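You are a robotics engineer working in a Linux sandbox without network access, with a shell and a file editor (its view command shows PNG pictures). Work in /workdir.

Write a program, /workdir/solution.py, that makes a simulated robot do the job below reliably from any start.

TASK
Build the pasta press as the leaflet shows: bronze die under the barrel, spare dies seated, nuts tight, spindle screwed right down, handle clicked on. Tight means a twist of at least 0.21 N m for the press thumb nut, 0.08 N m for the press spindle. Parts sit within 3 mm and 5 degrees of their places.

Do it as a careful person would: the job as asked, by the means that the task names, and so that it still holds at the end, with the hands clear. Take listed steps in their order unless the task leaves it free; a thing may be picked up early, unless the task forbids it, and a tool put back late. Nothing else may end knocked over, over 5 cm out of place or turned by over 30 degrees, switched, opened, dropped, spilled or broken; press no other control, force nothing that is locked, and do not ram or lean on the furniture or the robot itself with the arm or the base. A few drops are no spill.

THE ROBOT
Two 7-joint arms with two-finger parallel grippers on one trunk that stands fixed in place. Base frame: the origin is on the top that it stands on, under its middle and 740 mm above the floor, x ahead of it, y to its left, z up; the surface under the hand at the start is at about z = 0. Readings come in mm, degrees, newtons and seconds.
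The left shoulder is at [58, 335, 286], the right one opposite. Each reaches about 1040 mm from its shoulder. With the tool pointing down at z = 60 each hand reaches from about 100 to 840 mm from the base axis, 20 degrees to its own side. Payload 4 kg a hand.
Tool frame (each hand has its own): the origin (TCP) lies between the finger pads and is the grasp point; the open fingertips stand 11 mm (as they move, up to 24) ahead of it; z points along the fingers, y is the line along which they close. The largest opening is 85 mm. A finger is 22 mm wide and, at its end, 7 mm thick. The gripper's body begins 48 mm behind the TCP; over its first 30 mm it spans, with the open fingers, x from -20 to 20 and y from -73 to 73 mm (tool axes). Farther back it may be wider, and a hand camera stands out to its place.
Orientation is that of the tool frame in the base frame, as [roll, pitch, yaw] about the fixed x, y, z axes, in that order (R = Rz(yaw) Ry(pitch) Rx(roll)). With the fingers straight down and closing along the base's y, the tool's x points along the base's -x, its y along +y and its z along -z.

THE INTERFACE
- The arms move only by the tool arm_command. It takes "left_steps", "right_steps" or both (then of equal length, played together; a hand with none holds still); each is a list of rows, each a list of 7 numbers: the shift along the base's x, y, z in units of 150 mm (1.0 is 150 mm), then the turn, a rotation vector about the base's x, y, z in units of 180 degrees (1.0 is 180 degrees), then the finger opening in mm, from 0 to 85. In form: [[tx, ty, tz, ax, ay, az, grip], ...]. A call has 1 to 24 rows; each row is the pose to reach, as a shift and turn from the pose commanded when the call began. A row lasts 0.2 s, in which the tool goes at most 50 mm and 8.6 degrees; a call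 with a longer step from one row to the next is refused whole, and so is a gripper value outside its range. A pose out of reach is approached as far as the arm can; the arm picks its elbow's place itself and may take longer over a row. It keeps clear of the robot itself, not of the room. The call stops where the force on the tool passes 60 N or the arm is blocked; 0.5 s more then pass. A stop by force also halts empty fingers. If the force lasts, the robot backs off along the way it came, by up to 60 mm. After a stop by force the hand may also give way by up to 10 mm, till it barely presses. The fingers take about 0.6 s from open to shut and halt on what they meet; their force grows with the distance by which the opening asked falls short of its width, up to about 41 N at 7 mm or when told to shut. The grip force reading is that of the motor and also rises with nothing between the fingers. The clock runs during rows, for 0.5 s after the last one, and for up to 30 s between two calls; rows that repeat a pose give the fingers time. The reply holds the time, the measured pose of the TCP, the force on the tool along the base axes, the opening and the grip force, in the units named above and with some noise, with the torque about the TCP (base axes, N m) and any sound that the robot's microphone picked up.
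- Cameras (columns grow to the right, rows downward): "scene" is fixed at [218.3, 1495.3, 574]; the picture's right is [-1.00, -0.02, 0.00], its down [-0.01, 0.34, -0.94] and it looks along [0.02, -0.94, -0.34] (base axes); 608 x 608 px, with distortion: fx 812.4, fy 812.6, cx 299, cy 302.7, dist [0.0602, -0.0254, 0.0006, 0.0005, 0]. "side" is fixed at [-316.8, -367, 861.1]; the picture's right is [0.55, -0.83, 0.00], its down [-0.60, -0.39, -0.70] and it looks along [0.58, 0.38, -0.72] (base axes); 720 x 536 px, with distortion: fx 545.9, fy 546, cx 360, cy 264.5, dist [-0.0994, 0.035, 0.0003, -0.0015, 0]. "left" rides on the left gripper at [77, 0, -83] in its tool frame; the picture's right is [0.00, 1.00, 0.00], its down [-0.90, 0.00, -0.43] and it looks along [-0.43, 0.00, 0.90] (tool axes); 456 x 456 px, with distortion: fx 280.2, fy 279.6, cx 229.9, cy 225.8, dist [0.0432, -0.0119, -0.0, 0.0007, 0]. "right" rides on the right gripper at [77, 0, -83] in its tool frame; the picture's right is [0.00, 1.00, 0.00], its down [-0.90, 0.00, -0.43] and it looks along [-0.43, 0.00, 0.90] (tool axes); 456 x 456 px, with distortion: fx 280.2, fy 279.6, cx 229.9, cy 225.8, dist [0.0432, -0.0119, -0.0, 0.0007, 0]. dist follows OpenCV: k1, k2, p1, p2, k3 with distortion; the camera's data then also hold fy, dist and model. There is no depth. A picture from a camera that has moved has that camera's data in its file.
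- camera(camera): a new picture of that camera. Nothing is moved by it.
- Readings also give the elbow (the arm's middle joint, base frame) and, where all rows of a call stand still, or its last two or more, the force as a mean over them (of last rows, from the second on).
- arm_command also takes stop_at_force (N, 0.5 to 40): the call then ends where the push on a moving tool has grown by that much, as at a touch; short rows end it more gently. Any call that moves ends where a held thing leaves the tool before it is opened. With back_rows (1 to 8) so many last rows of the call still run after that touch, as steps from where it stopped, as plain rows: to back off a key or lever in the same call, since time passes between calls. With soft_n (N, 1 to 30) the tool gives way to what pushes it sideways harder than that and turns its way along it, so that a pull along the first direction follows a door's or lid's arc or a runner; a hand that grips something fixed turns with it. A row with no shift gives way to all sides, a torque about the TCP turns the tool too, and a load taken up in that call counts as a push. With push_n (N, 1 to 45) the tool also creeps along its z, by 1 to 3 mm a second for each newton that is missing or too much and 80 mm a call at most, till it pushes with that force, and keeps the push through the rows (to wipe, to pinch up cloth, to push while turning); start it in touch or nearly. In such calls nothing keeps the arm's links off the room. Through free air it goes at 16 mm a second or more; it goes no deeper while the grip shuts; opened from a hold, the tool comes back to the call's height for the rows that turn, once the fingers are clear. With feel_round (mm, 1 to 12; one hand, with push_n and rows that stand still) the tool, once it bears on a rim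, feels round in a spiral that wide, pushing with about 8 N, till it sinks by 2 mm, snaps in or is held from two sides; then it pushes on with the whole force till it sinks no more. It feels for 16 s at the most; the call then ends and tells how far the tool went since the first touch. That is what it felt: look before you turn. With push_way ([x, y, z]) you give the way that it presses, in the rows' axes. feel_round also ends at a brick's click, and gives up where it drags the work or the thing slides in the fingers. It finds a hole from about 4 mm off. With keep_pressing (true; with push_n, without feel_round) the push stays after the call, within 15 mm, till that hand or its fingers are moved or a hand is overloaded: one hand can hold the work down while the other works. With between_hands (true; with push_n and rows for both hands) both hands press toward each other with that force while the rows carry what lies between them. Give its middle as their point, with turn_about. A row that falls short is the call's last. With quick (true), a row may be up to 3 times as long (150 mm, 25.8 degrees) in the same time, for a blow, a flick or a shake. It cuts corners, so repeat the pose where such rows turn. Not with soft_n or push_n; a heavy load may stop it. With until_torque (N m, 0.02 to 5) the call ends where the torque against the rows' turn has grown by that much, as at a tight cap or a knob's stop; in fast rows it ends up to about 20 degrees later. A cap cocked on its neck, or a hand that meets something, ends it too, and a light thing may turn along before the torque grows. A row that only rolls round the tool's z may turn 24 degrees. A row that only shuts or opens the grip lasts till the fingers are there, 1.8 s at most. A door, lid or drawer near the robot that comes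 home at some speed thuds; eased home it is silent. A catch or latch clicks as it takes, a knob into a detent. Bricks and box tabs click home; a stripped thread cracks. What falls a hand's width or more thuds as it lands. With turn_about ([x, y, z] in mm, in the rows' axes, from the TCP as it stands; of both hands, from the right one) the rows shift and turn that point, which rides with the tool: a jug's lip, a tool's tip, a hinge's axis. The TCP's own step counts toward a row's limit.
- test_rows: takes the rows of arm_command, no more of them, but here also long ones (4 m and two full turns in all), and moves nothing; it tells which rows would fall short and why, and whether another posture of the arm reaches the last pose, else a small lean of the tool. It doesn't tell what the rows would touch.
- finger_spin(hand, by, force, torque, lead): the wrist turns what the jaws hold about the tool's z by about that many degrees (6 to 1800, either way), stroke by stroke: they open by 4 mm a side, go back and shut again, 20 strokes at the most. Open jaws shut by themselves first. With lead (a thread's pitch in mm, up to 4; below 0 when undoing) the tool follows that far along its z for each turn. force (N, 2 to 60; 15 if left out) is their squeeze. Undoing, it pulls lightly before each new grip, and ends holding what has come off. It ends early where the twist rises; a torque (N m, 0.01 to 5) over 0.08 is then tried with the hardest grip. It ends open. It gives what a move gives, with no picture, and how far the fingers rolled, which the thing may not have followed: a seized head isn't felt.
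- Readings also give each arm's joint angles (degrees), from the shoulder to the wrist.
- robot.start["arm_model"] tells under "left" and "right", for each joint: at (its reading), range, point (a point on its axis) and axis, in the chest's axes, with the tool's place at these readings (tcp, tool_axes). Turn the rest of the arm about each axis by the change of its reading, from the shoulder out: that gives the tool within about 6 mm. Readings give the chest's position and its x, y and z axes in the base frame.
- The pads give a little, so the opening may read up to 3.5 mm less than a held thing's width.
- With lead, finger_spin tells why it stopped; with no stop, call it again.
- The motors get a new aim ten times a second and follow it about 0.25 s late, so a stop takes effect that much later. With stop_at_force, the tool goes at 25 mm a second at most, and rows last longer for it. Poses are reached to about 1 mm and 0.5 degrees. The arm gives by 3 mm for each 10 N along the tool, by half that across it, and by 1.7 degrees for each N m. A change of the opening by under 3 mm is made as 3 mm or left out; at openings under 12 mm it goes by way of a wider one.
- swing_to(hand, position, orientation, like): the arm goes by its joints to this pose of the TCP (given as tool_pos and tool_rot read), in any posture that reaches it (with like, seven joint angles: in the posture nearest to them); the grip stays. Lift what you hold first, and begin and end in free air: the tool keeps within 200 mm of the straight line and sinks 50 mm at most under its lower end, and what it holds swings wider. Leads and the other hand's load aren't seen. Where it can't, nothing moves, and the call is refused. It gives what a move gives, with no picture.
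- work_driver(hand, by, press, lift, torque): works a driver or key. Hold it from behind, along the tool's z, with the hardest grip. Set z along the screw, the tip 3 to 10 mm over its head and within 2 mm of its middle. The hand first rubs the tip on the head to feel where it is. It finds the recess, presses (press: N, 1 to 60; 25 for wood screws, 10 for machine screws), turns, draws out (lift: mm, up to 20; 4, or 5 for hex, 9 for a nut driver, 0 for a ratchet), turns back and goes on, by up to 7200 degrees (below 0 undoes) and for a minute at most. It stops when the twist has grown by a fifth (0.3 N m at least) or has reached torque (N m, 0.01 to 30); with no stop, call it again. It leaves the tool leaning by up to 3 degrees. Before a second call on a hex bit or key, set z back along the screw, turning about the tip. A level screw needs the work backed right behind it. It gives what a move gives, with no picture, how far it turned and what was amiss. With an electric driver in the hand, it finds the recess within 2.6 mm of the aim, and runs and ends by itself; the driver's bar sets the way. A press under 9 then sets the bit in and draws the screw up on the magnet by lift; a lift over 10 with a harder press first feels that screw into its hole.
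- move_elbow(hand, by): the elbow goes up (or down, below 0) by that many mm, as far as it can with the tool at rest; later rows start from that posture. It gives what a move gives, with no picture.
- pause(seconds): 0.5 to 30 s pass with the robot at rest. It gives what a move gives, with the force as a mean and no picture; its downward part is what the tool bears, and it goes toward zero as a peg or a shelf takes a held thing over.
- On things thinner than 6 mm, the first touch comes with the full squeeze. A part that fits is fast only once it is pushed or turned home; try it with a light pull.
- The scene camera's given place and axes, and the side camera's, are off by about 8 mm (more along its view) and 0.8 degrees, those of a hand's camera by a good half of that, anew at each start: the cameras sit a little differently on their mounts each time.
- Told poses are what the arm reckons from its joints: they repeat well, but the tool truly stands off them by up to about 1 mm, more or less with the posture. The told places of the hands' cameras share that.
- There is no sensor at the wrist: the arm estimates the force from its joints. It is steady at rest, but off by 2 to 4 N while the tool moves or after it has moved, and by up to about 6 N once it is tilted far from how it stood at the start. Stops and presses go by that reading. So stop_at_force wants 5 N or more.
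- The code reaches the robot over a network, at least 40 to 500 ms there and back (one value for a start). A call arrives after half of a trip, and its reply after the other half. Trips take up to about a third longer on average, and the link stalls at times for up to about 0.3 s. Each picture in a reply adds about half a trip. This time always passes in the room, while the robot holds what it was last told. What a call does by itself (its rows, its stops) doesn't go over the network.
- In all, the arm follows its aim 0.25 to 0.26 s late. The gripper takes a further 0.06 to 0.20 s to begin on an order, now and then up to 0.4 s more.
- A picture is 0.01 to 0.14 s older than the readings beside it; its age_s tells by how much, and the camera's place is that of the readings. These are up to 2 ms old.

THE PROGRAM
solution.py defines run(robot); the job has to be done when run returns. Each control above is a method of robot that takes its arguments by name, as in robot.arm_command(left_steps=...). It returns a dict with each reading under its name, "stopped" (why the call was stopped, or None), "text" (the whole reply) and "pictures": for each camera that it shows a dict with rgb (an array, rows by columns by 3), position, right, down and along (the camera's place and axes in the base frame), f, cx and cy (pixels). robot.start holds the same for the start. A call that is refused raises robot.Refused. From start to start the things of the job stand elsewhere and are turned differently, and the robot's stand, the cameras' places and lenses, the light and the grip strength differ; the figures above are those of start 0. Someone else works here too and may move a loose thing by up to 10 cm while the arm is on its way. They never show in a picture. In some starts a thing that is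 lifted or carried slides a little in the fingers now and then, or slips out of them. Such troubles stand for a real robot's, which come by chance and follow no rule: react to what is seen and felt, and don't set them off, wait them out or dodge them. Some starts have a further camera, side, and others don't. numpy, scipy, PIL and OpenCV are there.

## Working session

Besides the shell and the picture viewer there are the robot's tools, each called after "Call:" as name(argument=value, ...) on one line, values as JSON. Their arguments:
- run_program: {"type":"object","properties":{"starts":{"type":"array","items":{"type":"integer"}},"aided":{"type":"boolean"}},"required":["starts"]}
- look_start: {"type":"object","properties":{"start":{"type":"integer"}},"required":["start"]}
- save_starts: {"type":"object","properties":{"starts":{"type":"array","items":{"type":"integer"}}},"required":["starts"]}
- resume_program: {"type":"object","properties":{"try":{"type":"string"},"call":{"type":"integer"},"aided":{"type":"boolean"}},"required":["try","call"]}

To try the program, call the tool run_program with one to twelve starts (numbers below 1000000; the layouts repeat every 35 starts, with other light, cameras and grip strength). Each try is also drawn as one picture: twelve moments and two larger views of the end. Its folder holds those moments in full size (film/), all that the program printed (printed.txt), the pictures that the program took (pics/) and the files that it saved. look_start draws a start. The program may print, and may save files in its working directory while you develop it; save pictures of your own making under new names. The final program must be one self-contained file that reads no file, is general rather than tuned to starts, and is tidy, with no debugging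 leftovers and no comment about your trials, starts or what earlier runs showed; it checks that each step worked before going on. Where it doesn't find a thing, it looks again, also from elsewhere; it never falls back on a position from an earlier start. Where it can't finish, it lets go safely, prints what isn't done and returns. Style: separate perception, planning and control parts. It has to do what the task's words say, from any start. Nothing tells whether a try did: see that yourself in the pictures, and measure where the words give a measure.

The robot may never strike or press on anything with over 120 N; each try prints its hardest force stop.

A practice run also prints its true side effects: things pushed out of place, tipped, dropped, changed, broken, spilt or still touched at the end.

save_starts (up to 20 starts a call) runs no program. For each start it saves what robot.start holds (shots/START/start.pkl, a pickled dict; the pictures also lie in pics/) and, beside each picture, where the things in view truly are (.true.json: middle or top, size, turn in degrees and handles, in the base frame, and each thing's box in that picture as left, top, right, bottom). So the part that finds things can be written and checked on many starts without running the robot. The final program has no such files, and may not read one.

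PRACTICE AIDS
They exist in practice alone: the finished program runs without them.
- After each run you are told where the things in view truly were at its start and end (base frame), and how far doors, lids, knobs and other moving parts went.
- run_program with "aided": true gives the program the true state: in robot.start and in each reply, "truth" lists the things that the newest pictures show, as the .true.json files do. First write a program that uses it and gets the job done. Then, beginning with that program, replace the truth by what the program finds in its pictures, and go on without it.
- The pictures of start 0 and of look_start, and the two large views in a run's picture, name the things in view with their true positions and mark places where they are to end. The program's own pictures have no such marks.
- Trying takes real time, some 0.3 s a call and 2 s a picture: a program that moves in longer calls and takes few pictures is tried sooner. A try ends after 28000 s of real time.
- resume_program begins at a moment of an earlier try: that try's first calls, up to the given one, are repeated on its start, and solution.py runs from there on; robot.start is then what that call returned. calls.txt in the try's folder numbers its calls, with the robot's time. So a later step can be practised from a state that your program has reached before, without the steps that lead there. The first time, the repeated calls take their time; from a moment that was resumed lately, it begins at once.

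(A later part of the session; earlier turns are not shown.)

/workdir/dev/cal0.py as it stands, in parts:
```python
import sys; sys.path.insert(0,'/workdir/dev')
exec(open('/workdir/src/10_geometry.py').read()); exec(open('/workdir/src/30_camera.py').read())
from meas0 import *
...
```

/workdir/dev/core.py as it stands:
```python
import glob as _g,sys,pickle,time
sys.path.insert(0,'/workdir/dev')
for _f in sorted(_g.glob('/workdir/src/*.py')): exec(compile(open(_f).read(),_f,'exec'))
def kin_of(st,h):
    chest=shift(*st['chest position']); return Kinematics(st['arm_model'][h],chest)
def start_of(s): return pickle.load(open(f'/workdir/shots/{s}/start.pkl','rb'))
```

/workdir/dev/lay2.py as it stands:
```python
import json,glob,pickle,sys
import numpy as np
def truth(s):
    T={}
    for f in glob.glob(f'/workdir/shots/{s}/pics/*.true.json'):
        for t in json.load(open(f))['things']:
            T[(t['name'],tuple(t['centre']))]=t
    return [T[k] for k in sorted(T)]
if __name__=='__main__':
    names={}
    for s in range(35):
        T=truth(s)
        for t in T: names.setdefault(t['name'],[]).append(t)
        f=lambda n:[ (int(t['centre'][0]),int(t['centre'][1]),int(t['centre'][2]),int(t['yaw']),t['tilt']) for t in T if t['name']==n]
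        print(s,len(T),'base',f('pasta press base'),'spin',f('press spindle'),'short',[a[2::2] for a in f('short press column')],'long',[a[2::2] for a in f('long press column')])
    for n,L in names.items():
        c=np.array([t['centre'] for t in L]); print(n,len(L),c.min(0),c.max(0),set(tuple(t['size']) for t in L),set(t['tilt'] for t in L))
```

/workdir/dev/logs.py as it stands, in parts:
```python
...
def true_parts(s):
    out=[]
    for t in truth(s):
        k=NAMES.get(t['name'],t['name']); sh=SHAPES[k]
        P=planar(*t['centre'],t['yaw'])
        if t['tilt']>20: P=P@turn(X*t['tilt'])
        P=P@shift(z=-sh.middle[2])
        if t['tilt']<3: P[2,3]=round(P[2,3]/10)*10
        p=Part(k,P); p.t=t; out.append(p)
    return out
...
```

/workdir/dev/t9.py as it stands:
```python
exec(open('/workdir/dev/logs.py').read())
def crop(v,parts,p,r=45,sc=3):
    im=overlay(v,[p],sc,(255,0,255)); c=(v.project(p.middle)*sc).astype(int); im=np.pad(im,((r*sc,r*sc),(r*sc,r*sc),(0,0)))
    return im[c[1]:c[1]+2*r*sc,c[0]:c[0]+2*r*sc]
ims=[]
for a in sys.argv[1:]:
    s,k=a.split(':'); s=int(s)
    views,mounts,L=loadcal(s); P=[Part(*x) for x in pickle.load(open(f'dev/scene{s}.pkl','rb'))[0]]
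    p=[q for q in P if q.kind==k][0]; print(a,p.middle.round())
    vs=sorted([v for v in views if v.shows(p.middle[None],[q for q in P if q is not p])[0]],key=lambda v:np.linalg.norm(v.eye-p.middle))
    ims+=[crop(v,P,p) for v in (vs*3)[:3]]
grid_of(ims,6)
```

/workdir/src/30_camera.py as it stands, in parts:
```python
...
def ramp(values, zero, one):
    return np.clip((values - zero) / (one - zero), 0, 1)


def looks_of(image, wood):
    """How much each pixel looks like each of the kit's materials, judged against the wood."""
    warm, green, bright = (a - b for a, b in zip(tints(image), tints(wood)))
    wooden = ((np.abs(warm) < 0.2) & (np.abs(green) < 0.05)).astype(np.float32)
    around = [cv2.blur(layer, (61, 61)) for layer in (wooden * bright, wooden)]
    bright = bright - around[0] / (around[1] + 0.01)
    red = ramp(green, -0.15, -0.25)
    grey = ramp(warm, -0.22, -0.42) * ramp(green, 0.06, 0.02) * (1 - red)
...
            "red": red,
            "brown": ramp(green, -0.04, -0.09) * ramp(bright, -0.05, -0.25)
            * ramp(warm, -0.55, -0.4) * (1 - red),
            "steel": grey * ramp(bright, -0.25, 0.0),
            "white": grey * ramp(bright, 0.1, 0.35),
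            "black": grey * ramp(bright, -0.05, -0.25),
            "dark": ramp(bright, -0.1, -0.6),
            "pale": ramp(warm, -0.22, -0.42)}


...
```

```bash
cd /workdir; python3 - <<'E'
p='/workdir/src/30_camera.py'
s=open(p).read()
s=s.replace('''ramp(green, -0.04, -0.09) * ramp(bright, -0.05, -0.25)
            * ramp(warm, -0.55, -0.4) * (1 - red),''','''ramp(green - 0.09 * warm, -0.025, -0.06) * ramp(bright, 0.3, 0.1) * (1 - red),''')
open(p,'w').write(s)
E
sed -i "s/out.append(f\"{p.kind\[:7\]} /out.append(f\"{p.kind[:3]} /" dev/t8.py; sed -i "s/turn(X\*t\['tilt'\])/turn(X*t['tilt'])/" dev/logs.py
OMP_NUM_THREADS=1 OPENBLAS_NUM_THREADS=1 python3 dev/t8.py; python3 dev/t9.py 6:dish 0:dish 24:spindle 2:spindle 7:handle 5:"short column" 7:spindle 4:spindle 3:dish 6:spindle >/dev/null
```

```text
0 q0.62 [0.54 0.23] lacks ['dish'] [3. 2. 8.] | bas 0.43/0.00, die 0.47/0.00, bri 0.39/0.00, han 0.33/0.06, red 0.38/0.00 E2, lon 0.35/0.23, lon 0.26/0.18, bro 0.21/0.00, pis 0.27/0.09, bar 0.44/0.02, whi 0.54/0.06, spi 0.28/0.06 E4, sho 0.34/0.07, sho 0.30/0.07, nut 0.57/0.04, nut 0.56/0.04
24 q0.72 [0.62 0.31] lacks ['dish', 'spindle'] [2. 3. 8.] | bas 0.58/0.00, die 0.63/0.00, bri 0.40/0.00, han 0.44/0.00, red 0.45/0.00, lon 0.35/0.22, lon 0.33/0.19, bro 0.35/0.00, pis 0.46/0.13, bar 0.45/0.01, whi 0.60/0.08, sho 0.41/0.08, sho 0.31/0.08, nut 0.70/0.02, nut 0.67/0.02
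10 q0.73 [0.3  0.65] lacks [] [2. 2. 9.] | bas 0.51/0.00, die 0.59/0.00, bri 0.50/0.00, dis 0.35/0.00, han 0.49/0.17, red 0.50/0.00, lon 0.34/0.20, lon 0.29/0.19, bro 0.27/0.00, pis 0.44/0.11, bar 0.44/0.00, whi 0.62/0.10, spi 0.40/0.16 A148, sho 0.57/0.11, sho 0.35/0.11, nut 0.70/0.04, nut 0.67/0.04
2 q0.76 [0.68 0.29] lacks [] [2. 2. 9.] | bas 0.67/0.00, die 0.64/0.00, bri 0.55/0.00, dis 0.31/0.00, han 0.45/0.06, red 0.43/0.00, lon 0.42/0.30, lon 0.37/0.27, bro 0.43/0.00, pis 0.36/0.12, bar 0.46/0.14, whi 0.56/0.07, spi 0.26/0.17 E7 A12, sho 0.51/0.16, sho 0.47/0.16, nut 0.75/0.05, nut 0.67/0.05
3 q0.71 [0.64 0.28] lacks [] [2. 2. 9.] | bas 0.47/0.00, die 0.57/0.00, bri 0.32/0.00, dis 0.48/0.00 E2, han 0.43/0.09, red 0.45/0.00, lon 0.44/0.21, lon 0.42/0.22, bro 0.51/0.00, pis 0.38/0.14, bar 0.50/0.03, whi 0.67/0.09, spi 0.30/0.16 E2 A165, sho 0.65/0.21, sho 0.55/0.06, nut 0.74/0.04, nut 0.73/0.04
4 q0.69 [0.28 0.6 ] lacks [] [3. 3. 9.] | bas 0.70/0.00, die 0.67/0.00, bri 0.53/0.00, dis 0.33/0.00, han 0.33/0.01, red 0.47/0.00, lon 0.39/0.20, lon 0.39/0.20, bro 0.33/0.00, pis 0.30/0.12, bar 0.39/0.03, whi 0.55/0.06, spi 0.32/0.08 E2 A127, sho 0.49/0.08, sho 0.41/0.08, nut 0.62/0.03, nut 0.55/0.03 E2
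6 q0.72 [0.65 0.35] lacks ['spindle'] [2. 3. 8.] | bas 0.63/0.00, die 0.60/0.00, bri 0.52/0.00, dis 0.39/0.00, han 0.43/0.00, red 0.50/0.00, lon 0.46/0.25, lon 0.41/0.25, bro 0.51/0.00, pis 0.30/0.12, bar 0.50/0.02, whi 0.70/0.08, sho 0.58/0.22, sho 0.37/0.09, nut 0.76/0.05, nut 0.76/0.05
5 q0.74 [0.7  0.34] lacks ['spindle'] [ 3.  2. 10.] | bas 0.45/0.00, die 0.41/0.00, bri 0.37/0.00, dis 0.45/0.00 E2, han 0.39/0.08, red 0.50/0.00, lon 0.50/0.27, lon 0.48/0.23, bro 0.54/0.00, pis 0.38/0.22, bar 0.44/0.01, whi 0.67/0.07, sho 0.53/0.09, sho 0.51/0.09, nut 0.69/0.05, nut 0.67/0.05
7 q0.72 [0.3  0.66] lacks [] [2. 2. 8.] | bas 0.68/0.00, die 0.72/0.00, bri 0.57/0.00, dis 0.29/0.00, han 0.28/0.00, red 0.51/0.00, lon 0.43/0.23, lon 0.38/0.21, bro 0.51/0.00, pis 0.40/0.14, bar 0.45/0.01, whi 0.68/0.07, spi 0.34/0.21 E4 A8, sho 0.50/0.13, sho 0.38/0.15, nut 0.75/0.03, nut 0.71/0.03Traceback (most recent call last):
  File "/workdir/dev/t9.py", line 9, in <module>
    p=[q for q in P if q.kind==k][0]; print(a,p.middle.round())
      ~~~~~~~~~~~~~~~~~~~~~~~~~~~^^^
IndexError: list index out of range
```

View /workdir/view/a.png

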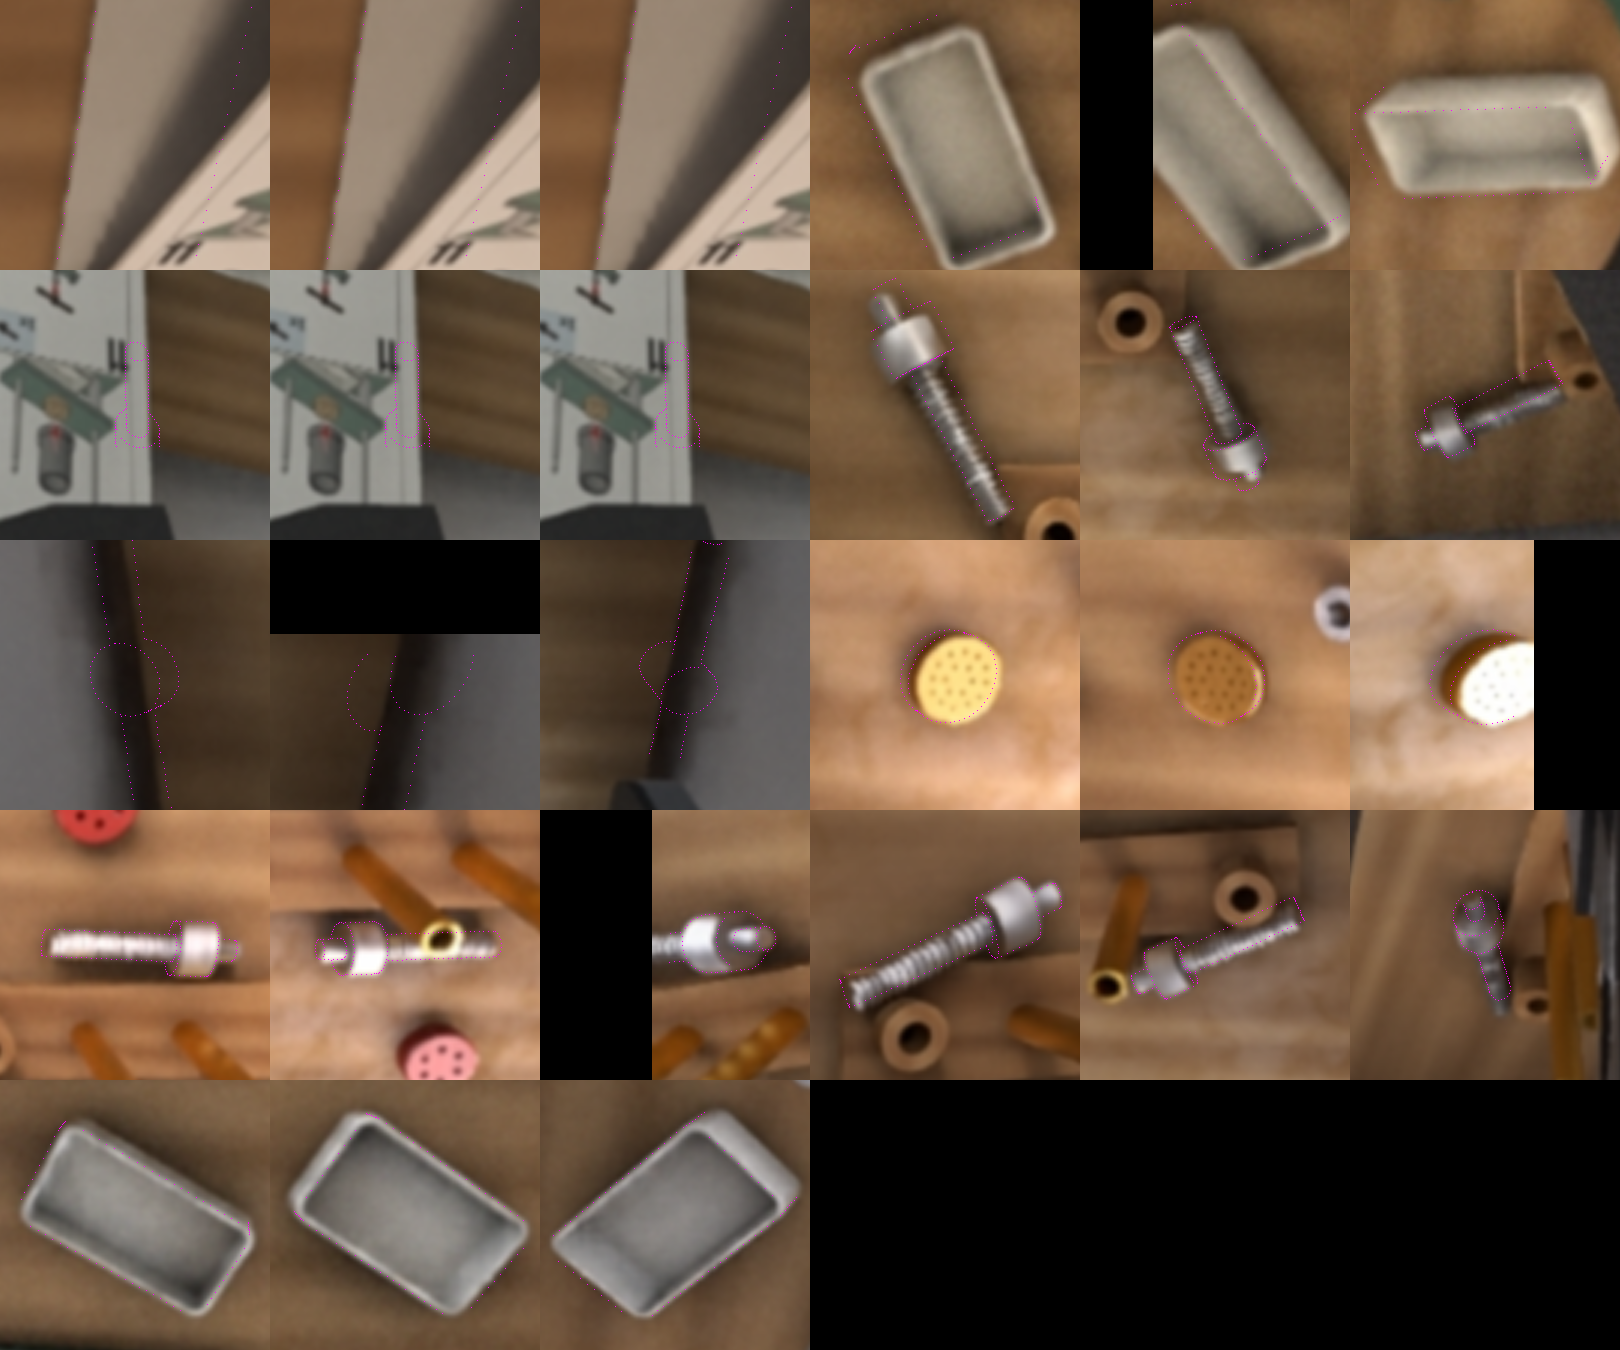

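```bash
cd /workdir && ls && wc -l src/* && cat src/10_geometry.py src/20_models.py
```

```text
dev
pics
runs
shots
solution.py
src
start0
view
  253 src/10_geometry.py
  143 src/20_models.py
  257 src/30_camera.py
  242 src/40_scene.py
  256 src/50_planning.py
  113 src/60_control.py
   47 src/65_crew.py
 1311 total
import functools
import itertools

import cv2
import numpy as np
from scipy import ndimage, spatial
from scipy.spatial.transform import Rotation


# ======================================================================================
# Geometry.  Lengths are in mm, angles in degrees, poses are 4 x 4 matrices.
# ======================================================================================

X, Y, Z = np.eye(3)


def shift(x=0.0, y=0.0, z=0.0):
    pose = np.eye(4)
    pose[:3, 3] = x, y, z
    return pose


def turn(vector):
    """The pose that turns about the origin by a rotation vector."""
    pose = np.eye(4)
    pose[:3, :3] = cv2.Rodrigues(np.radians(np.asarray(vector, float)))[0]
    return pose


def turn_of(pose):
    return Rotation.from_matrix(pose[:3, :3]).as_rotvec(degrees=True)


def planar(x, y, z=0.0, yaw=0.0):
    return shift(x, y, z) @ turn(Z * yaw)


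def inverse(pose):
    result = np.eye(4)
    result[:3, :3] = pose[:3, :3].T
    result[:3, 3] = -pose[:3, :3].T @ pose[:3, 3]
    return result


def carry(pose, points):
    return np.asarray(points, float) @ pose[:3, :3].T + pose[:3, 3]


def moved(pose, offset):
    return shift(*offset) @ pose


def raised(pose, height):
    return shift(z=height) @ pose


def turned_about(pose, vector, point):
    return shift(*point) @ turn(vector) @ shift(*-np.asarray(point)) @ pose


def unit(vector):
    return vector / np.maximum(np.linalg.norm(vector, axis=-1, keepdims=True), 1e-9)


def wrap(angle):
    return (angle + 180.0) % 360.0 - 180.0


def heading(vector):
    return float(np.degrees(np.arctan2(vector[1], vector[0])))


def yaw_of(pose):
    return heading(pose[:3, 0])


def swing_between(start, end):
    """The shortest rotation vector that takes one direction into another."""
    axis = np.cross(start, end)
    return unit(axis) * np.degrees(np.arctan2(np.linalg.norm(axis), start @ end))


def distance(a, b):
    return float(np.linalg.norm(a[:3, 3] - b[:3, 3]))


def angle_between(a, b):
    cosine = (np.sum(a[:3, :3] * b[:3, :3]) - 1) / 2
    return float(np.degrees(np.arccos(np.clip(cosine, -1, 1))))


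POINTING_DOWN = np.diag([1.0, -1.0, -1.0, 1.0])


def tool_pose(position, yaw, lean=0.0):
    """The tool pointing down with its camera toward `yaw`, leaning toward the camera's side."""
    return planar(*position, yaw) @ turn(Y * lean) @ POINTING_DOWN


def yaw_and_swing(pose):
    """A tool's orientation as a yaw that follows a swing away from pointing down."""
    swing = swing_between(-Z, pose[:3, 2])
    yaw = yaw_of(turn(-swing) @ pose)
    return yaw, turn(-Z * yaw)[:3, :3] @ swing


class Solid:
    """A box or a cylinder (along its own z), given by its half sizes and its pose."""

    def __init__(self, round_, half, pose):
        self.round = round_
        self.half = np.array(half, float)
        self.pose = pose
        self.from_body = inverse(pose)

    def distance(self, points):
        """Signed distance of points, given in the body's frame."""
        local = carry(self.from_body, points)
        if self.round:
            over = np.stack([np.hypot(local[..., 0], local[..., 1]) - self.half[0],
                             np.abs(local[..., 2]) - self.half[2]], axis=-1)
        else:
            over = np.abs(local) - self.half
        return np.linalg.norm(np.maximum(over, 0), axis=-1) + np.minimum(over.max(axis=-1), 0)

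    def hides(self, eye, points, grow):
        """Which points lie behind the solid, grown by so much, as seen from the eye."""
        eye = carry(self.from_body, eye)
        ray = carry(self.from_body, points) - eye
        ray[np.abs(ray) < 1e-9] = 1e-9
        half = self.half + grow
        one, other = (-half - eye) / ray, (half - eye) / ray
        enter, leave = np.minimum(one, other), np.maximum(one, other)
        if self.round:
            a = ray[:, 0] ** 2 + ray[:, 1] ** 2
            b = ray[:, :2] @ eye[:2]
            root = np.sqrt(np.maximum(b * b - a * (eye[:2] @ eye[:2] - half[0] ** 2), 0))
            enter[:, 0] = enter[:, 1] = (-b - root) / a
            leave[:, 0] = leave[:, 1] = (-b + root) / a
        return np.maximum(enter.max(axis=1), 0) < np.minimum(leave.min(axis=1), 1)

    def surface(self, spacing):
        """Points spread over the surface, in the body's frame."""
        x, y, z = (np.linspace(-h, h, int(np.ceil(2 * h / spacing)) + 1) for h in self.half)
        grid = np.stack(np.meshgrid(x, y, z), axis=-1).reshape(-1, 3)
        grid = grid[(np.abs(grid) > self.half - 1e-6).any(axis=1)]
        if self.round:
            square = np.abs(grid[:, :2]).max(axis=1, keepdims=True)
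            grid[:, :2] = unit(grid[:, :2]) * square
        return carry(self.pose, grid)


def box(xs, ys, zs):
    low, high = np.array([xs, ys, zs], float).T
    return Solid(False, np.abs(high - low) / 2, shift(*(low + high) / 2))


def cylinder(radius, low, high, frame=np.eye(4)):
    return Solid(True, (radius, radius, (high - low) / 2), frame @ shift(z=(low + high) / 2))


def frame_along(start, end):
    """A pose at one point whose z runs toward another."""
    return shift(*start) @ turn(swing_between(Z, unit(end - start)))


def ring(radius, z, frame=np.eye(4)):
    """A circular edge as points and tangents."""
    angle = np.linspace(0, 2 * np.pi, int(np.clip(3 * radius, 20, 56)), endpoint=False)
    radial = np.stack([np.cos(angle), np.sin(angle), 0 * angle], axis=1)
    return carry(frame, radius * radial + z * Z), np.cross(Z, radial) @ frame[:3, :3].T


def line(start, end, spacing=4.0):
    """A straight edge as points and tangents."""
    start, end = np.array(start, float), np.array(end, float)
    count = max(2, int(np.linalg.norm(end - start) / spacing))
    along = (np.arange(count)[:, None] + 0.5) / count
    return start + along * (end - start), np.tile(unit(end - start), (count, 1))


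def joined(edges):
    return tuple(np.concatenate(parts) for parts in zip(*edges))


def rectangle(half_x, half_y, z, corner=1.5):
    """The straight stretches of a level rectangle's sides."""
    x, y = half_x - corner, half_y - corner
    return joined([line((-x, s * half_y, z), (x, s * half_y, z)) for s in (-1, 1)]
                  + [line((s * half_x, -y, z), (s * half_x, y, z)) for s in (-1, 1)])


class Shape:
    """Solids that fill a thing and the edges by which it shows in a picture."""

    def __init__(self, solids, edges=None, spacing=7.0):
        self.solids = solids
        self.edges = joined(edges) if edges else (np.zeros((0, 3)), np.zeros((0, 3)))
        self.skins = [solid.surface(spacing) for solid in solids]
        self.points = np.concatenate(self.skins)
        self.hull = self.points[spatial.ConvexHull(self.points).vertices]
        self.low, self.high = self.points.min(axis=0), self.points.max(axis=0)
        self.middle = (self.low + self.high) / 2
        self.radius = float(np.linalg.norm(self.points - self.middle, axis=1).max())

    def distance(self, points):
        return np.min([solid.distance(points) for solid in self.solids], axis=0)

    def hides(self, eye, points, grow=0.0):
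        return np.any([solid.hides(eye, points, grow) for solid in self.solids], axis=0)

    def contour(self, eye):
        """The fixed edges and the flanks of the cylinders, as seen from the eye."""
        edges = [self.edges]
        for solid in self.solids:
            radius, _, half = solid.half
            local = carry(solid.from_body, eye)
            away = np.hypot(local[0], local[1])
            if solid.round and half > 3 and away > 1.5 * radius:
                for side in (-1, 1):
                    angle = np.arctan2(local[1], local[0]) + side * np.arccos(radius / away)
                    foot = radius * np.array([np.cos(angle), np.sin(angle), 0])
                    edges.append(line(*carry(solid.pose, [foot - (half - 1) * Z,
                                                          foot + (half - 1) * Z]), spacing=2.5))
        return joined(edges)


class Body:
    """A shape at a pose."""

    def __init__(self, shape, pose):
        self.shape = shape
        self.pose = pose

    @property
    def middle(self):
        return carry(self.pose, self.shape.middle)

    @property
    def points(self):
        return carry(self.pose, self.shape.points)

    def distance(self, points):
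        return self.shape.distance(carry(inverse(self.pose), points))

    def hides(self, eye, points, grow=0.0):
        rays, offset = unit(points - eye), self.middle - eye
        near = offset @ offset - (rays @ offset) ** 2 < (self.shape.radius + abs(grow)) ** 2
        hidden = np.zeros(len(points), bool)
        if near.any():
            back = inverse(self.pose)
            hidden[near] = self.shape.hides(carry(back, eye), carry(back, points[near]), grow)
        return hidden


# ======================================================================================
# What the kit, its surroundings and the hand look like
# ======================================================================================

SLAB = 14.0                     # top of the base's slab
ROD_TOP = 220.0
ROD_X, ROD_Y = 72.0, 25.0       # the rods in the base's frame; the press's axis lies between
SEAT_X, SEAT_Y = 49.0, -42.0    # the seats of the spare dies
ALONG_X = turn(Y * 90)


def turned_part(steps, bores=()):
    """A round part of (radius, low, high) steps; bores are (radius, z) mouths in its faces."""
    edges = [ring(radius, z) for radius, low, high in steps for z in (low, high)]
    return Shape([cylinder(*step) for step in steps], edges + [ring(*bore) for bore in bores])


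def cross_piece(half_width, solids, edges):
    holes = [ring(4.7, z, shift(side * ROD_X)) for side in (-1, 1) for z in (0, 12)]
    return Shape([box((-88, 88), (-half_width, half_width), (0, 12))] + solids,
                 [rectangle(88, half_width, z) for z in (0, 12)] + holes + edges)


def base_shape():
    rods = [cylinder(4, SLAB, ROD_TOP, shift(side * ROD_X, ROD_Y)) for side in (-1, 1)]
    return Shape([box((-102, 102), (-69, 69), (0, SLAB))] + rods,
                 [rectangle(102, 69, z, corner=5) for z in (0, SLAB)])


def dish_shape():
    corners = [cylinder(8, 0, 24, shift(45 * a, 20 * b)) for a in (-1, 1) for b in (-1, 1)]
    return Shape([box((-45, 45), (-28, 28), (0, 24)), box((-53, 53), (-20, 20), (0, 24))] + corners,
                 [rectangle(53, 28, 24, corner=8), rectangle(53, 28, 0, corner=8)])


def handle_shape():
    axis = shift(z=20) @ ALONG_X
    arms = [cylinder(radius, *sorted((side * inner, side * outer)), axis) for side in (-1, 1)
            for radius, inner, outer in ((6.9, 13, 33), (7.5, 33, 53), (8.1, 53, 74), (6, 74, 79))]
    ends = [ring(4.5, side * 79, axis) for side in (-1, 1)]
    return Shape([cylinder(14, 0, 30)] + arms, [ring(14, 30), ring(14, 0)] + ends)


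def rack_shape():
    """The wooden rack, from the middle between its two outer pegs toward the spindle's cup."""
    pegs = [cylinder(4, 10, 36, shift(x)) for x in (-137.5, -82.5, -27.5, 27.5)]
    return Shape([box((-165, 112), (-27, 27), (0, 10)), cylinder(15, 10, 40, shift(84.5))] + pegs,
                 [line((-160, y, 10), (107, y, 10)) for y in (-27, 27)])


def leaflet_shape():
    """The tent card, from the middle of its front edge; x points away from the robot."""
    slope = shift(z=4) @ turn(Y * -53.3)
    corners = carry(slope, [(0, -210, 0), (0, 210, 0), (305, 210, 0), (305, -210, 0)])
    face = Solid(False, (152.5, 210, 2), slope @ shift(152.5, 0, -2))
    under = [box((0.75 * z + 3, 240 - 0.2 * z), (-209, 209), (0, z)) for z in (20, 80, 150, 230)]
    return Shape([face] + under,
                 [line(corners[i - 1], corners[i], 10) for i in range(3)], spacing=10)


DIE = turned_part([(20, 0, 15)])
SHAPES = {
    "base": base_shape(),
    "white die": DIE,
    "red die": DIE,
    "bronze die": DIE,
    "dish": dish_shape(),
    "short column": turned_part([(10, 0, 62)], [(5.2, 0), (5.2, 62)]),
    "long column": turned_part([(8, 0, 100)], [(5.2, 0), (5.2, 100)]),
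    "die plate": cross_piece(28, [], [ring(20.6, 12)]),
    "barrel": turned_part([(27, 0, 8), (23, 8, 64)], [(19, 64), (20.6, 0)]),
    "piston": turned_part([(18, 0, 15), (9, 15, 75)]),
    "bridge": cross_piece(18, [cylinder(15, 12, 22)], [ring(15, 22), ring(15, 12)]),
    "nut": turned_part([(8, 0, 5), (14, 5, 15)], [(4, 15), (4, 0)]),
    "spindle": turned_part([(7, 0, 66), (14, 66, 84), (5.5, 84, 96)]),
    "handle": handle_shape(),
    "rack": rack_shape(),
    "leaflet": leaflet_shape(),
}


class Part(Body):
    def __init__(self, kind, pose):
        super().__init__(SHAPES[kind], pose)
        self.kind = kind
        self.fitted = False

    @property
    def upright(self):
        return self.pose[2, 2] > 0.9


def fingertip(opening):
    """How far the fingertips stand ahead of the TCP; they swing on 57 mm links."""
    return 24.2 - 57.15 + np.sqrt(57.15 ** 2 - (opening / 2 - 6) ** 2)


def strut(start, end, half_across, half_thick):
    """A bar between two points that lie in the tool's x-z or y-z plane."""
    start, end = np.array(start, float), np.array(end, float)
    pose = shift(*(start + end) / 2) @ turn(swing_between(Z, unit(end - start)))
    half = (half_across, half_thick) if start[0] == end[0] else (half_thick, half_across)
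    return Solid(False, (*half, np.linalg.norm(end - start) / 2), pose)


def finger_solids(opening):
    half, tip, solids = opening / 2, fingertip(opening), []
    for side in (-1, 1):
        def span(inner, outer):
            return side * (half + inner), side * (half + outer)
        solids += [box((-11, 11), span(0, 7), (tip - 38, tip)),
                   box((-8, 8), span(7, 14), (tip - 44, tip - 6)),
                   box((-14, 14), span(2, 33), (tip - 56, tip - 41)),
                   strut((0, side * (half + 7), tip - 40), (0, side * 12.7, -82), 19.5, 7),
                   strut((0, side * (half + 26), tip - 48),
                         (0, side * (58 + 0.1 * opening), -64 - 0.33 * opening), 9, 8)]
    return solids + [box((-16, 16), (-28, 28), (-62, -48)), box((-16, 16), (-44, 44), (-100, -62))]


@functools.cache
def finger_shape(opening):
    return Shape(finger_solids(opening))


@functools.cache
def hand_shape(opening):
    """The gripper, wrist and camera in the tool's frame."""
    return Shape(finger_solids(opening) + [
        cylinder(39, -150, -100), cylinder(42, -260, -150),
        box((-58, -31), (-17, 17), (-123, -82)),
        Solid(False, (14, 14, 14), shift(82, 0, -99.5) @ turn(Y * -25.4)),
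        strut((36, 0, -123), (72, 0, -106), 6, 5),
        box((30, 87), (-34, 34), (-172, -140)), box((30, 76), (-47, 47), (-172, -140))])


FOOT = Shape([cylinder(48, 0, 220), cylinder(70, 220, 340)], spacing=12)
UPPER_ARM = Shape([cylinder(52, 0, 421), cylinder(70, 370, 470)], spacing=20)
FOREARM = Shape([cylinder(52, 0, 365)], spacing=20)
WRIST = Shape([cylinder(50, -355, -260)], spacing=20)
TRUNK = Body(Shape([cylinder(44, 0, 70), box((-110, 55), (-30, 30), (70, 110)),
                    cylinder(26, 0, 800, shift(z=90) @ turn(Y * -20))], spacing=12), np.eye(4))
```

```bash
cd /workdir && cat src/30_camera.py
```

```text
# ======================================================================================
# Perception: pictures, and fitting shapes to their edges
# ======================================================================================

def tints(colours):
    """How warm, how green and how bright colours are, on a log scale."""
    red, green, blue = np.moveaxis(np.log(colours + np.float32(4)), -1, 0)
    return red - blue, green - (red + blue) / 2, (red + green + blue) / 3


def ramp(values, zero, one):
    return np.clip((values - zero) / (one - zero), 0, 1)


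def looks_of(image, wood):
    """How much each pixel looks like each of the kit's materials, judged against the wood."""
    warm, green, bright = (a - b for a, b in zip(tints(image), tints(wood)))
    wooden = ((np.abs(warm) < 0.2) & (np.abs(green) < 0.05)).astype(np.float32)
    around = [cv2.blur(layer, (61, 61)) for layer in (wooden * bright, wooden)]
    bright = bright - around[0] / (around[1] + 0.01)
    red = ramp(green, -0.15, -0.25)
    grey = ramp(warm, -0.22, -0.42) * ramp(green, 0.06, 0.02) * (1 - red)
    return {"green": ramp(green, 0.0, 0.07) * ramp(warm, -0.45, -0.65),
            "brass": ramp(green, 0.05, 0.12) * ramp(warm, -0.62, -0.42),
            "red": red,
            "brown": ramp(green - 0.09 * warm, -0.025, -0.06) * ramp(bright, 0.3, 0.1) * (1 - red),
            "steel": grey * ramp(bright, -0.25, 0.0),
            "white": grey * ramp(bright, 0.1, 0.35),
            "black": grey * ramp(bright, -0.05, -0.25),
            "dark": ramp(bright, -0.1, -0.6),
            "pale": ramp(warm, -0.22, -0.42)}


class Mount:
    """How a hand's camera truly sits, as a correction of its told pose, and how it shows wood."""

    def __init__(self, picture):
        self.correction = np.eye(4)
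        upper = picture["rgb"][:260].reshape(-1, 3).astype(np.float32)
        warm = tints(upper)[0]
        self.wood = np.median(upper[np.abs(warm - np.percentile(warm, 80)) < 0.15], axis=0)


class View:
    """One picture of a hand camera, with the bodies of the robot that may stand in its way."""

    def __init__(self, picture, mount, robot):
        axes = np.array([picture["right"], picture["down"], picture["along"]], float).T
        self.told = shift(*picture["position"])
        self.told[:3, :3] = Rotation.from_matrix(axes).as_matrix()
        self.mount = mount
        self.robot = robot
        self.image = cv2.GaussianBlur(picture["rgb"].astype(np.float32), (0, 0), 0.7)
        self.size = np.array(self.image.shape[1::-1])
        self.lens = np.array([[picture["f"], 0, picture["cx"]],
                              [0, picture.get("fy", picture["f"]), picture["cy"]], [0, 0, 1]])
        self.distortion = np.array(picture.get("dist", np.zeros(5)), float)

    @property
    def pose(self):
        return self.told @ self.mount.correction

    @property
    def eye(self):
        return self.pose[:3, 3]

    def looks(self):
        return looks_of(self.image, self.mount.wood)

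    def project(self, points):
        local = carry(inverse(self.pose), points)
        depth = np.maximum(local[..., 2], 1e-3)
        x, y = (np.clip(local[..., i] / depth, -1.5, 1.5) for i in (0, 1))
        k1, k2, p1, p2, k3 = self.distortion
        r2 = x * x + y * y
        gain = 1 + r2 * (k1 + r2 * (k2 + r2 * k3))
        bent = np.stack([x * gain + 2 * p1 * x * y + p2 * (r2 + 2 * x * x),
                         y * gain + 2 * p2 * x * y + p1 * (r2 + 2 * y * y)], axis=-1)
        return bent * np.diag(self.lens)[:2] + self.lens[:2, 2]

    def rays(self, pixels):
        flat = cv2.undistortPoints(np.asarray(pixels, float).reshape(-1, 1, 2),
                                   self.lens, self.distortion)[:, 0]
        return unit(np.c_[flat, np.ones(len(flat))] @ self.pose[:3, :3].T)

    def on_level(self, pixels, height):
        rays = self.rays(pixels)
        return self.eye + rays * (height - self.eye[2]) / np.minimum(rays[:, 2:], -1e-3)

    def inside(self, pixels, margin=2.0):
        return ((pixels > margin) & (pixels < self.size - 1 - margin)).all(axis=-1)

    def colours(self, pixels, image=None):
        pixels = np.asarray(pixels, np.float32)
        grid = pixels.reshape(len(pixels), -1, 2)
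        found = cv2.remap(self.image if image is None else image, grid, None,
                          cv2.INTER_LINEAR, borderMode=cv2.BORDER_REPLICATE)
        return found.reshape(pixels.shape[:-1] + found.shape[2:])

    def shows(self, points, others=()):
        """Which points are in the picture, hidden neither by the robot nor by other bodies."""
        shown = self.inside(self.project(points), 5.0)
        for other in (*self.robot, *others):
            if shown.any():
                shown[shown] = ~other.hides(self.eye, points[shown], 0.7)
        return shown

    def open_at(self, level, others=()):
        """A mask of the pixels that see down to a level, past the robot and other bodies."""
        mask = np.zeros(self.image.shape[:2], np.uint8)
        mask[3:-3, 3:-3] = 1
        for body in (*self.robot, *others):
            for skin in body.shape.skins:
                points = carry(body.pose, skin)
                points = points[(points[:, 2] > level - 3) & ((points - self.eye) @ self.pose[:3, 2] > 20)]
                if len(points) > 2:
                    outline = cv2.convexHull(self.project(points).round().astype(np.int32))
                    cv2.fillConvexPoly(mask, outline, 0)
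                    cv2.polylines(mask, [outline], True, 0, 2 if body.shape.radius < 150 else 6)
        return mask.astype(np.float32)


class Contour:
    """The edge points of a body that a view should show, with their normals in the picture."""

    def __init__(self, body, view, others=()):
        eye = view.eye
        local, tangents = body.shape.contour(carry(inverse(body.pose), eye))
        points = carry(body.pose, local)
        rays = unit(points - eye)
        across = np.cross(rays, tangents @ body.pose[:3, :3].T)
        keep = (np.linalg.norm(across, axis=1) > 0.2) & ~body.hides(eye, points - 0.3 * rays, -0.1)
        across = unit(across) * np.linalg.norm(points - eye, axis=1)[:, None] / view.lens[0, 0]

        def covered(pixels):
            return body.hides(eye, points + pixels * across + 300 * rays)

        one, other = covered(0.5), covered(-0.5)
        outer = one != other
        keep &= outer | (covered(2.5) & covered(-2.5))
        self.unhidden = int(keep.sum())
        keep &= view.shows(points, others)
        across[one] *= -1
        self.body, self.view = body, view
        self.local, self.outer = local[keep], outer[keep]
        points, across = points[keep], across[keep]
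        along = view.project(points + 0.2 * tangents[keep] @ body.pose[:3, :3].T) - view.project(points)
        normals = unit(along[:, ::-1] * [1, -1])
        outward = np.sum(normals * (view.project(points + across) - view.project(points)), axis=1)
        self.normals = normals * np.where(outward < 0, -1, 1)[:, None]

    def __len__(self):
        return len(self.local)

    @property
    def pixels(self):
        return self.view.project(carry(self.body.pose, self.local))

    def match(self, reach, look=None):
        """Find the edge within so many pixels of each point: any, or the outline of a look."""
        steps = np.arange(-reach - 1.5, reach + 1.51, 0.5)
        pixels = self.pixels
        samples = pixels[:, None] + steps[:, None] * self.normals[:, None]
        along = self.normals[:, None, ::-1] * [1, -1]
        image = 100 * self.view.looks[look] if look else None
        profile = sum(self.view.colours(samples + s * along, image) for s in (-1, 0, 1)) / 3
        if look:
            slope = np.maximum(profile[:, :-2] - profile[:, 2:], 0) * self.outer[:, None]
            profile = profile[..., None]
        else:
            slope = np.linalg.norm(profile[:, 2:] - profile[:, :-2], axis=-1)
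        steps = steps[2:-2]
        before, here, after = slope[:, :-2], slope[:, 1:-1], slope[:, 2:]
        merit = here * (here >= before) * (here > after) * np.exp(-0.5 * (steps / reach) ** 2)
        rows, best = np.arange(len(pixels)), merit.argmax(axis=1)
        before, here, after = before[rows, best], here[rows, best], after[rows, best]
        bend = np.maximum(2 * here - before - after, 1e-6)
        offsets = steps[best] + 0.25 * np.clip((after - before) / bend, -1, 1)
        self.targets = pixels + offsets[:, None] * self.normals
        contrast = here / (profile[rows, best + 2].mean(axis=-1) + 25)
        self.weights = np.clip((contrast - 0.04) / 0.12, 0, 1) * (merit[rows, best] > 0)

    def misses(self):
        """How far each point lies from the edge that was found for it, in pixels."""
        return np.sum((self.targets - self.pixels) * self.normals, axis=1)

    def slopes(self):
        """The points, and how a shift of each moves it along its normal."""
        points = carry(self.body.pose, self.local)
        pixels = self.view.project(points)
        moves = [self.view.project(points + 0.1 * axis) - pixels for axis in np.eye(3)]
        return points, np.stack([np.sum(m * self.normals, axis=1) for m in moves], axis=1) * 10


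def twist_pose(twist):
    return shift(*twist[:3]) @ turn(twist[3:])


def fit(freedoms, views, others=(), reaches=(4, 3, 2, 1.5), mounts=(), look=None):
    """Move bodies, and camera mounts if given, till their contours lie on the pictures' edges.

    `freedoms` maps each body to the rows (shift, turn about its middle) along which it may
    move; a row's length is how far it may be expected to.  Returns the last contours.
    """
    starts = dict(zip(freedoms, np.cumsum([0] + [len(rows) for rows in freedoms.values()])))
    count = sum(len(rows) for rows in freedoms.values())
    starts.update({mount: count + 6 * i for i, mount in enumerate(mounts)})
    count += 6 * len(mounts)
    mount_rows = np.diag([4.0, 4.0, 4.0, 0.5, 0.5, 0.5])
    total, contours = np.zeros(count), []
    for reach in reaches:
        contours = [Contour(body, view, [o for o in others if o is not body])
                    for body in freedoms for view in views]
        contours = [contour for contour in contours if len(contour)]
        for contour in contours:
            contour.match(reach, look)
        for _ in range(3):
            normal, right = np.eye(count), -total
            for contour in contours:
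                body, view, misses = contour.body, contour.view, contour.misses()
                points, slopes = contour.slopes()
                rows = np.zeros((len(points), count))
                turning = np.radians(np.cross(points - body.middle, slopes))
                rows[:, starts[body]:starts[body] + len(freedoms[body])] = \
                    np.c_[slopes, turning] @ freedoms[body].T
                if view.mount in starts:
                    axes = view.pose[:3, :3]
                    turning = np.radians(np.cross(points - view.eye, slopes))
                    rows[:, starts[view.mount]:starts[view.mount] + 6] = \
                        -np.c_[slopes @ axes, turning @ axes] @ mount_rows
                weights = contour.weights / (1 + (misses / (0.4 * reach)) ** 2) ** 2
                normal += (rows.T * weights) @ rows
                right = right + (rows.T * weights) @ misses
            step = np.linalg.solve(normal, right)
            total = total + step
            for body, rows in freedoms.items():
                twist = step[starts[body]:starts[body] + len(rows)] @ rows
                body.pose = moved(turned_about(body.pose, twist[3:], body.middle), twist[:3])
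            for mount in mounts:
                twist = step[starts[mount]:starts[mount] + 6] @ mount_rows
                mount.correction = mount.correction @ twist_pose(twist)
    return contours


def agreement(contours):
    """The share of contour points that lie on a clear edge."""
    count = sum(len(contour) for contour in contours)
    hits = sum(np.sum(contour.weights * np.exp(-0.5 * (contour.misses() / 0.8) ** 2))
               for contour in contours)
    return float(hits / max(count, 20))


ON_LEVEL = np.diag([5.0, 5.0, 0, 0, 0, 0])[:2]
ON_LEVEL_TURNING = np.diag([5.0, 5.0, 0, 0, 0, 5.0])[[0, 1, 5]]
```

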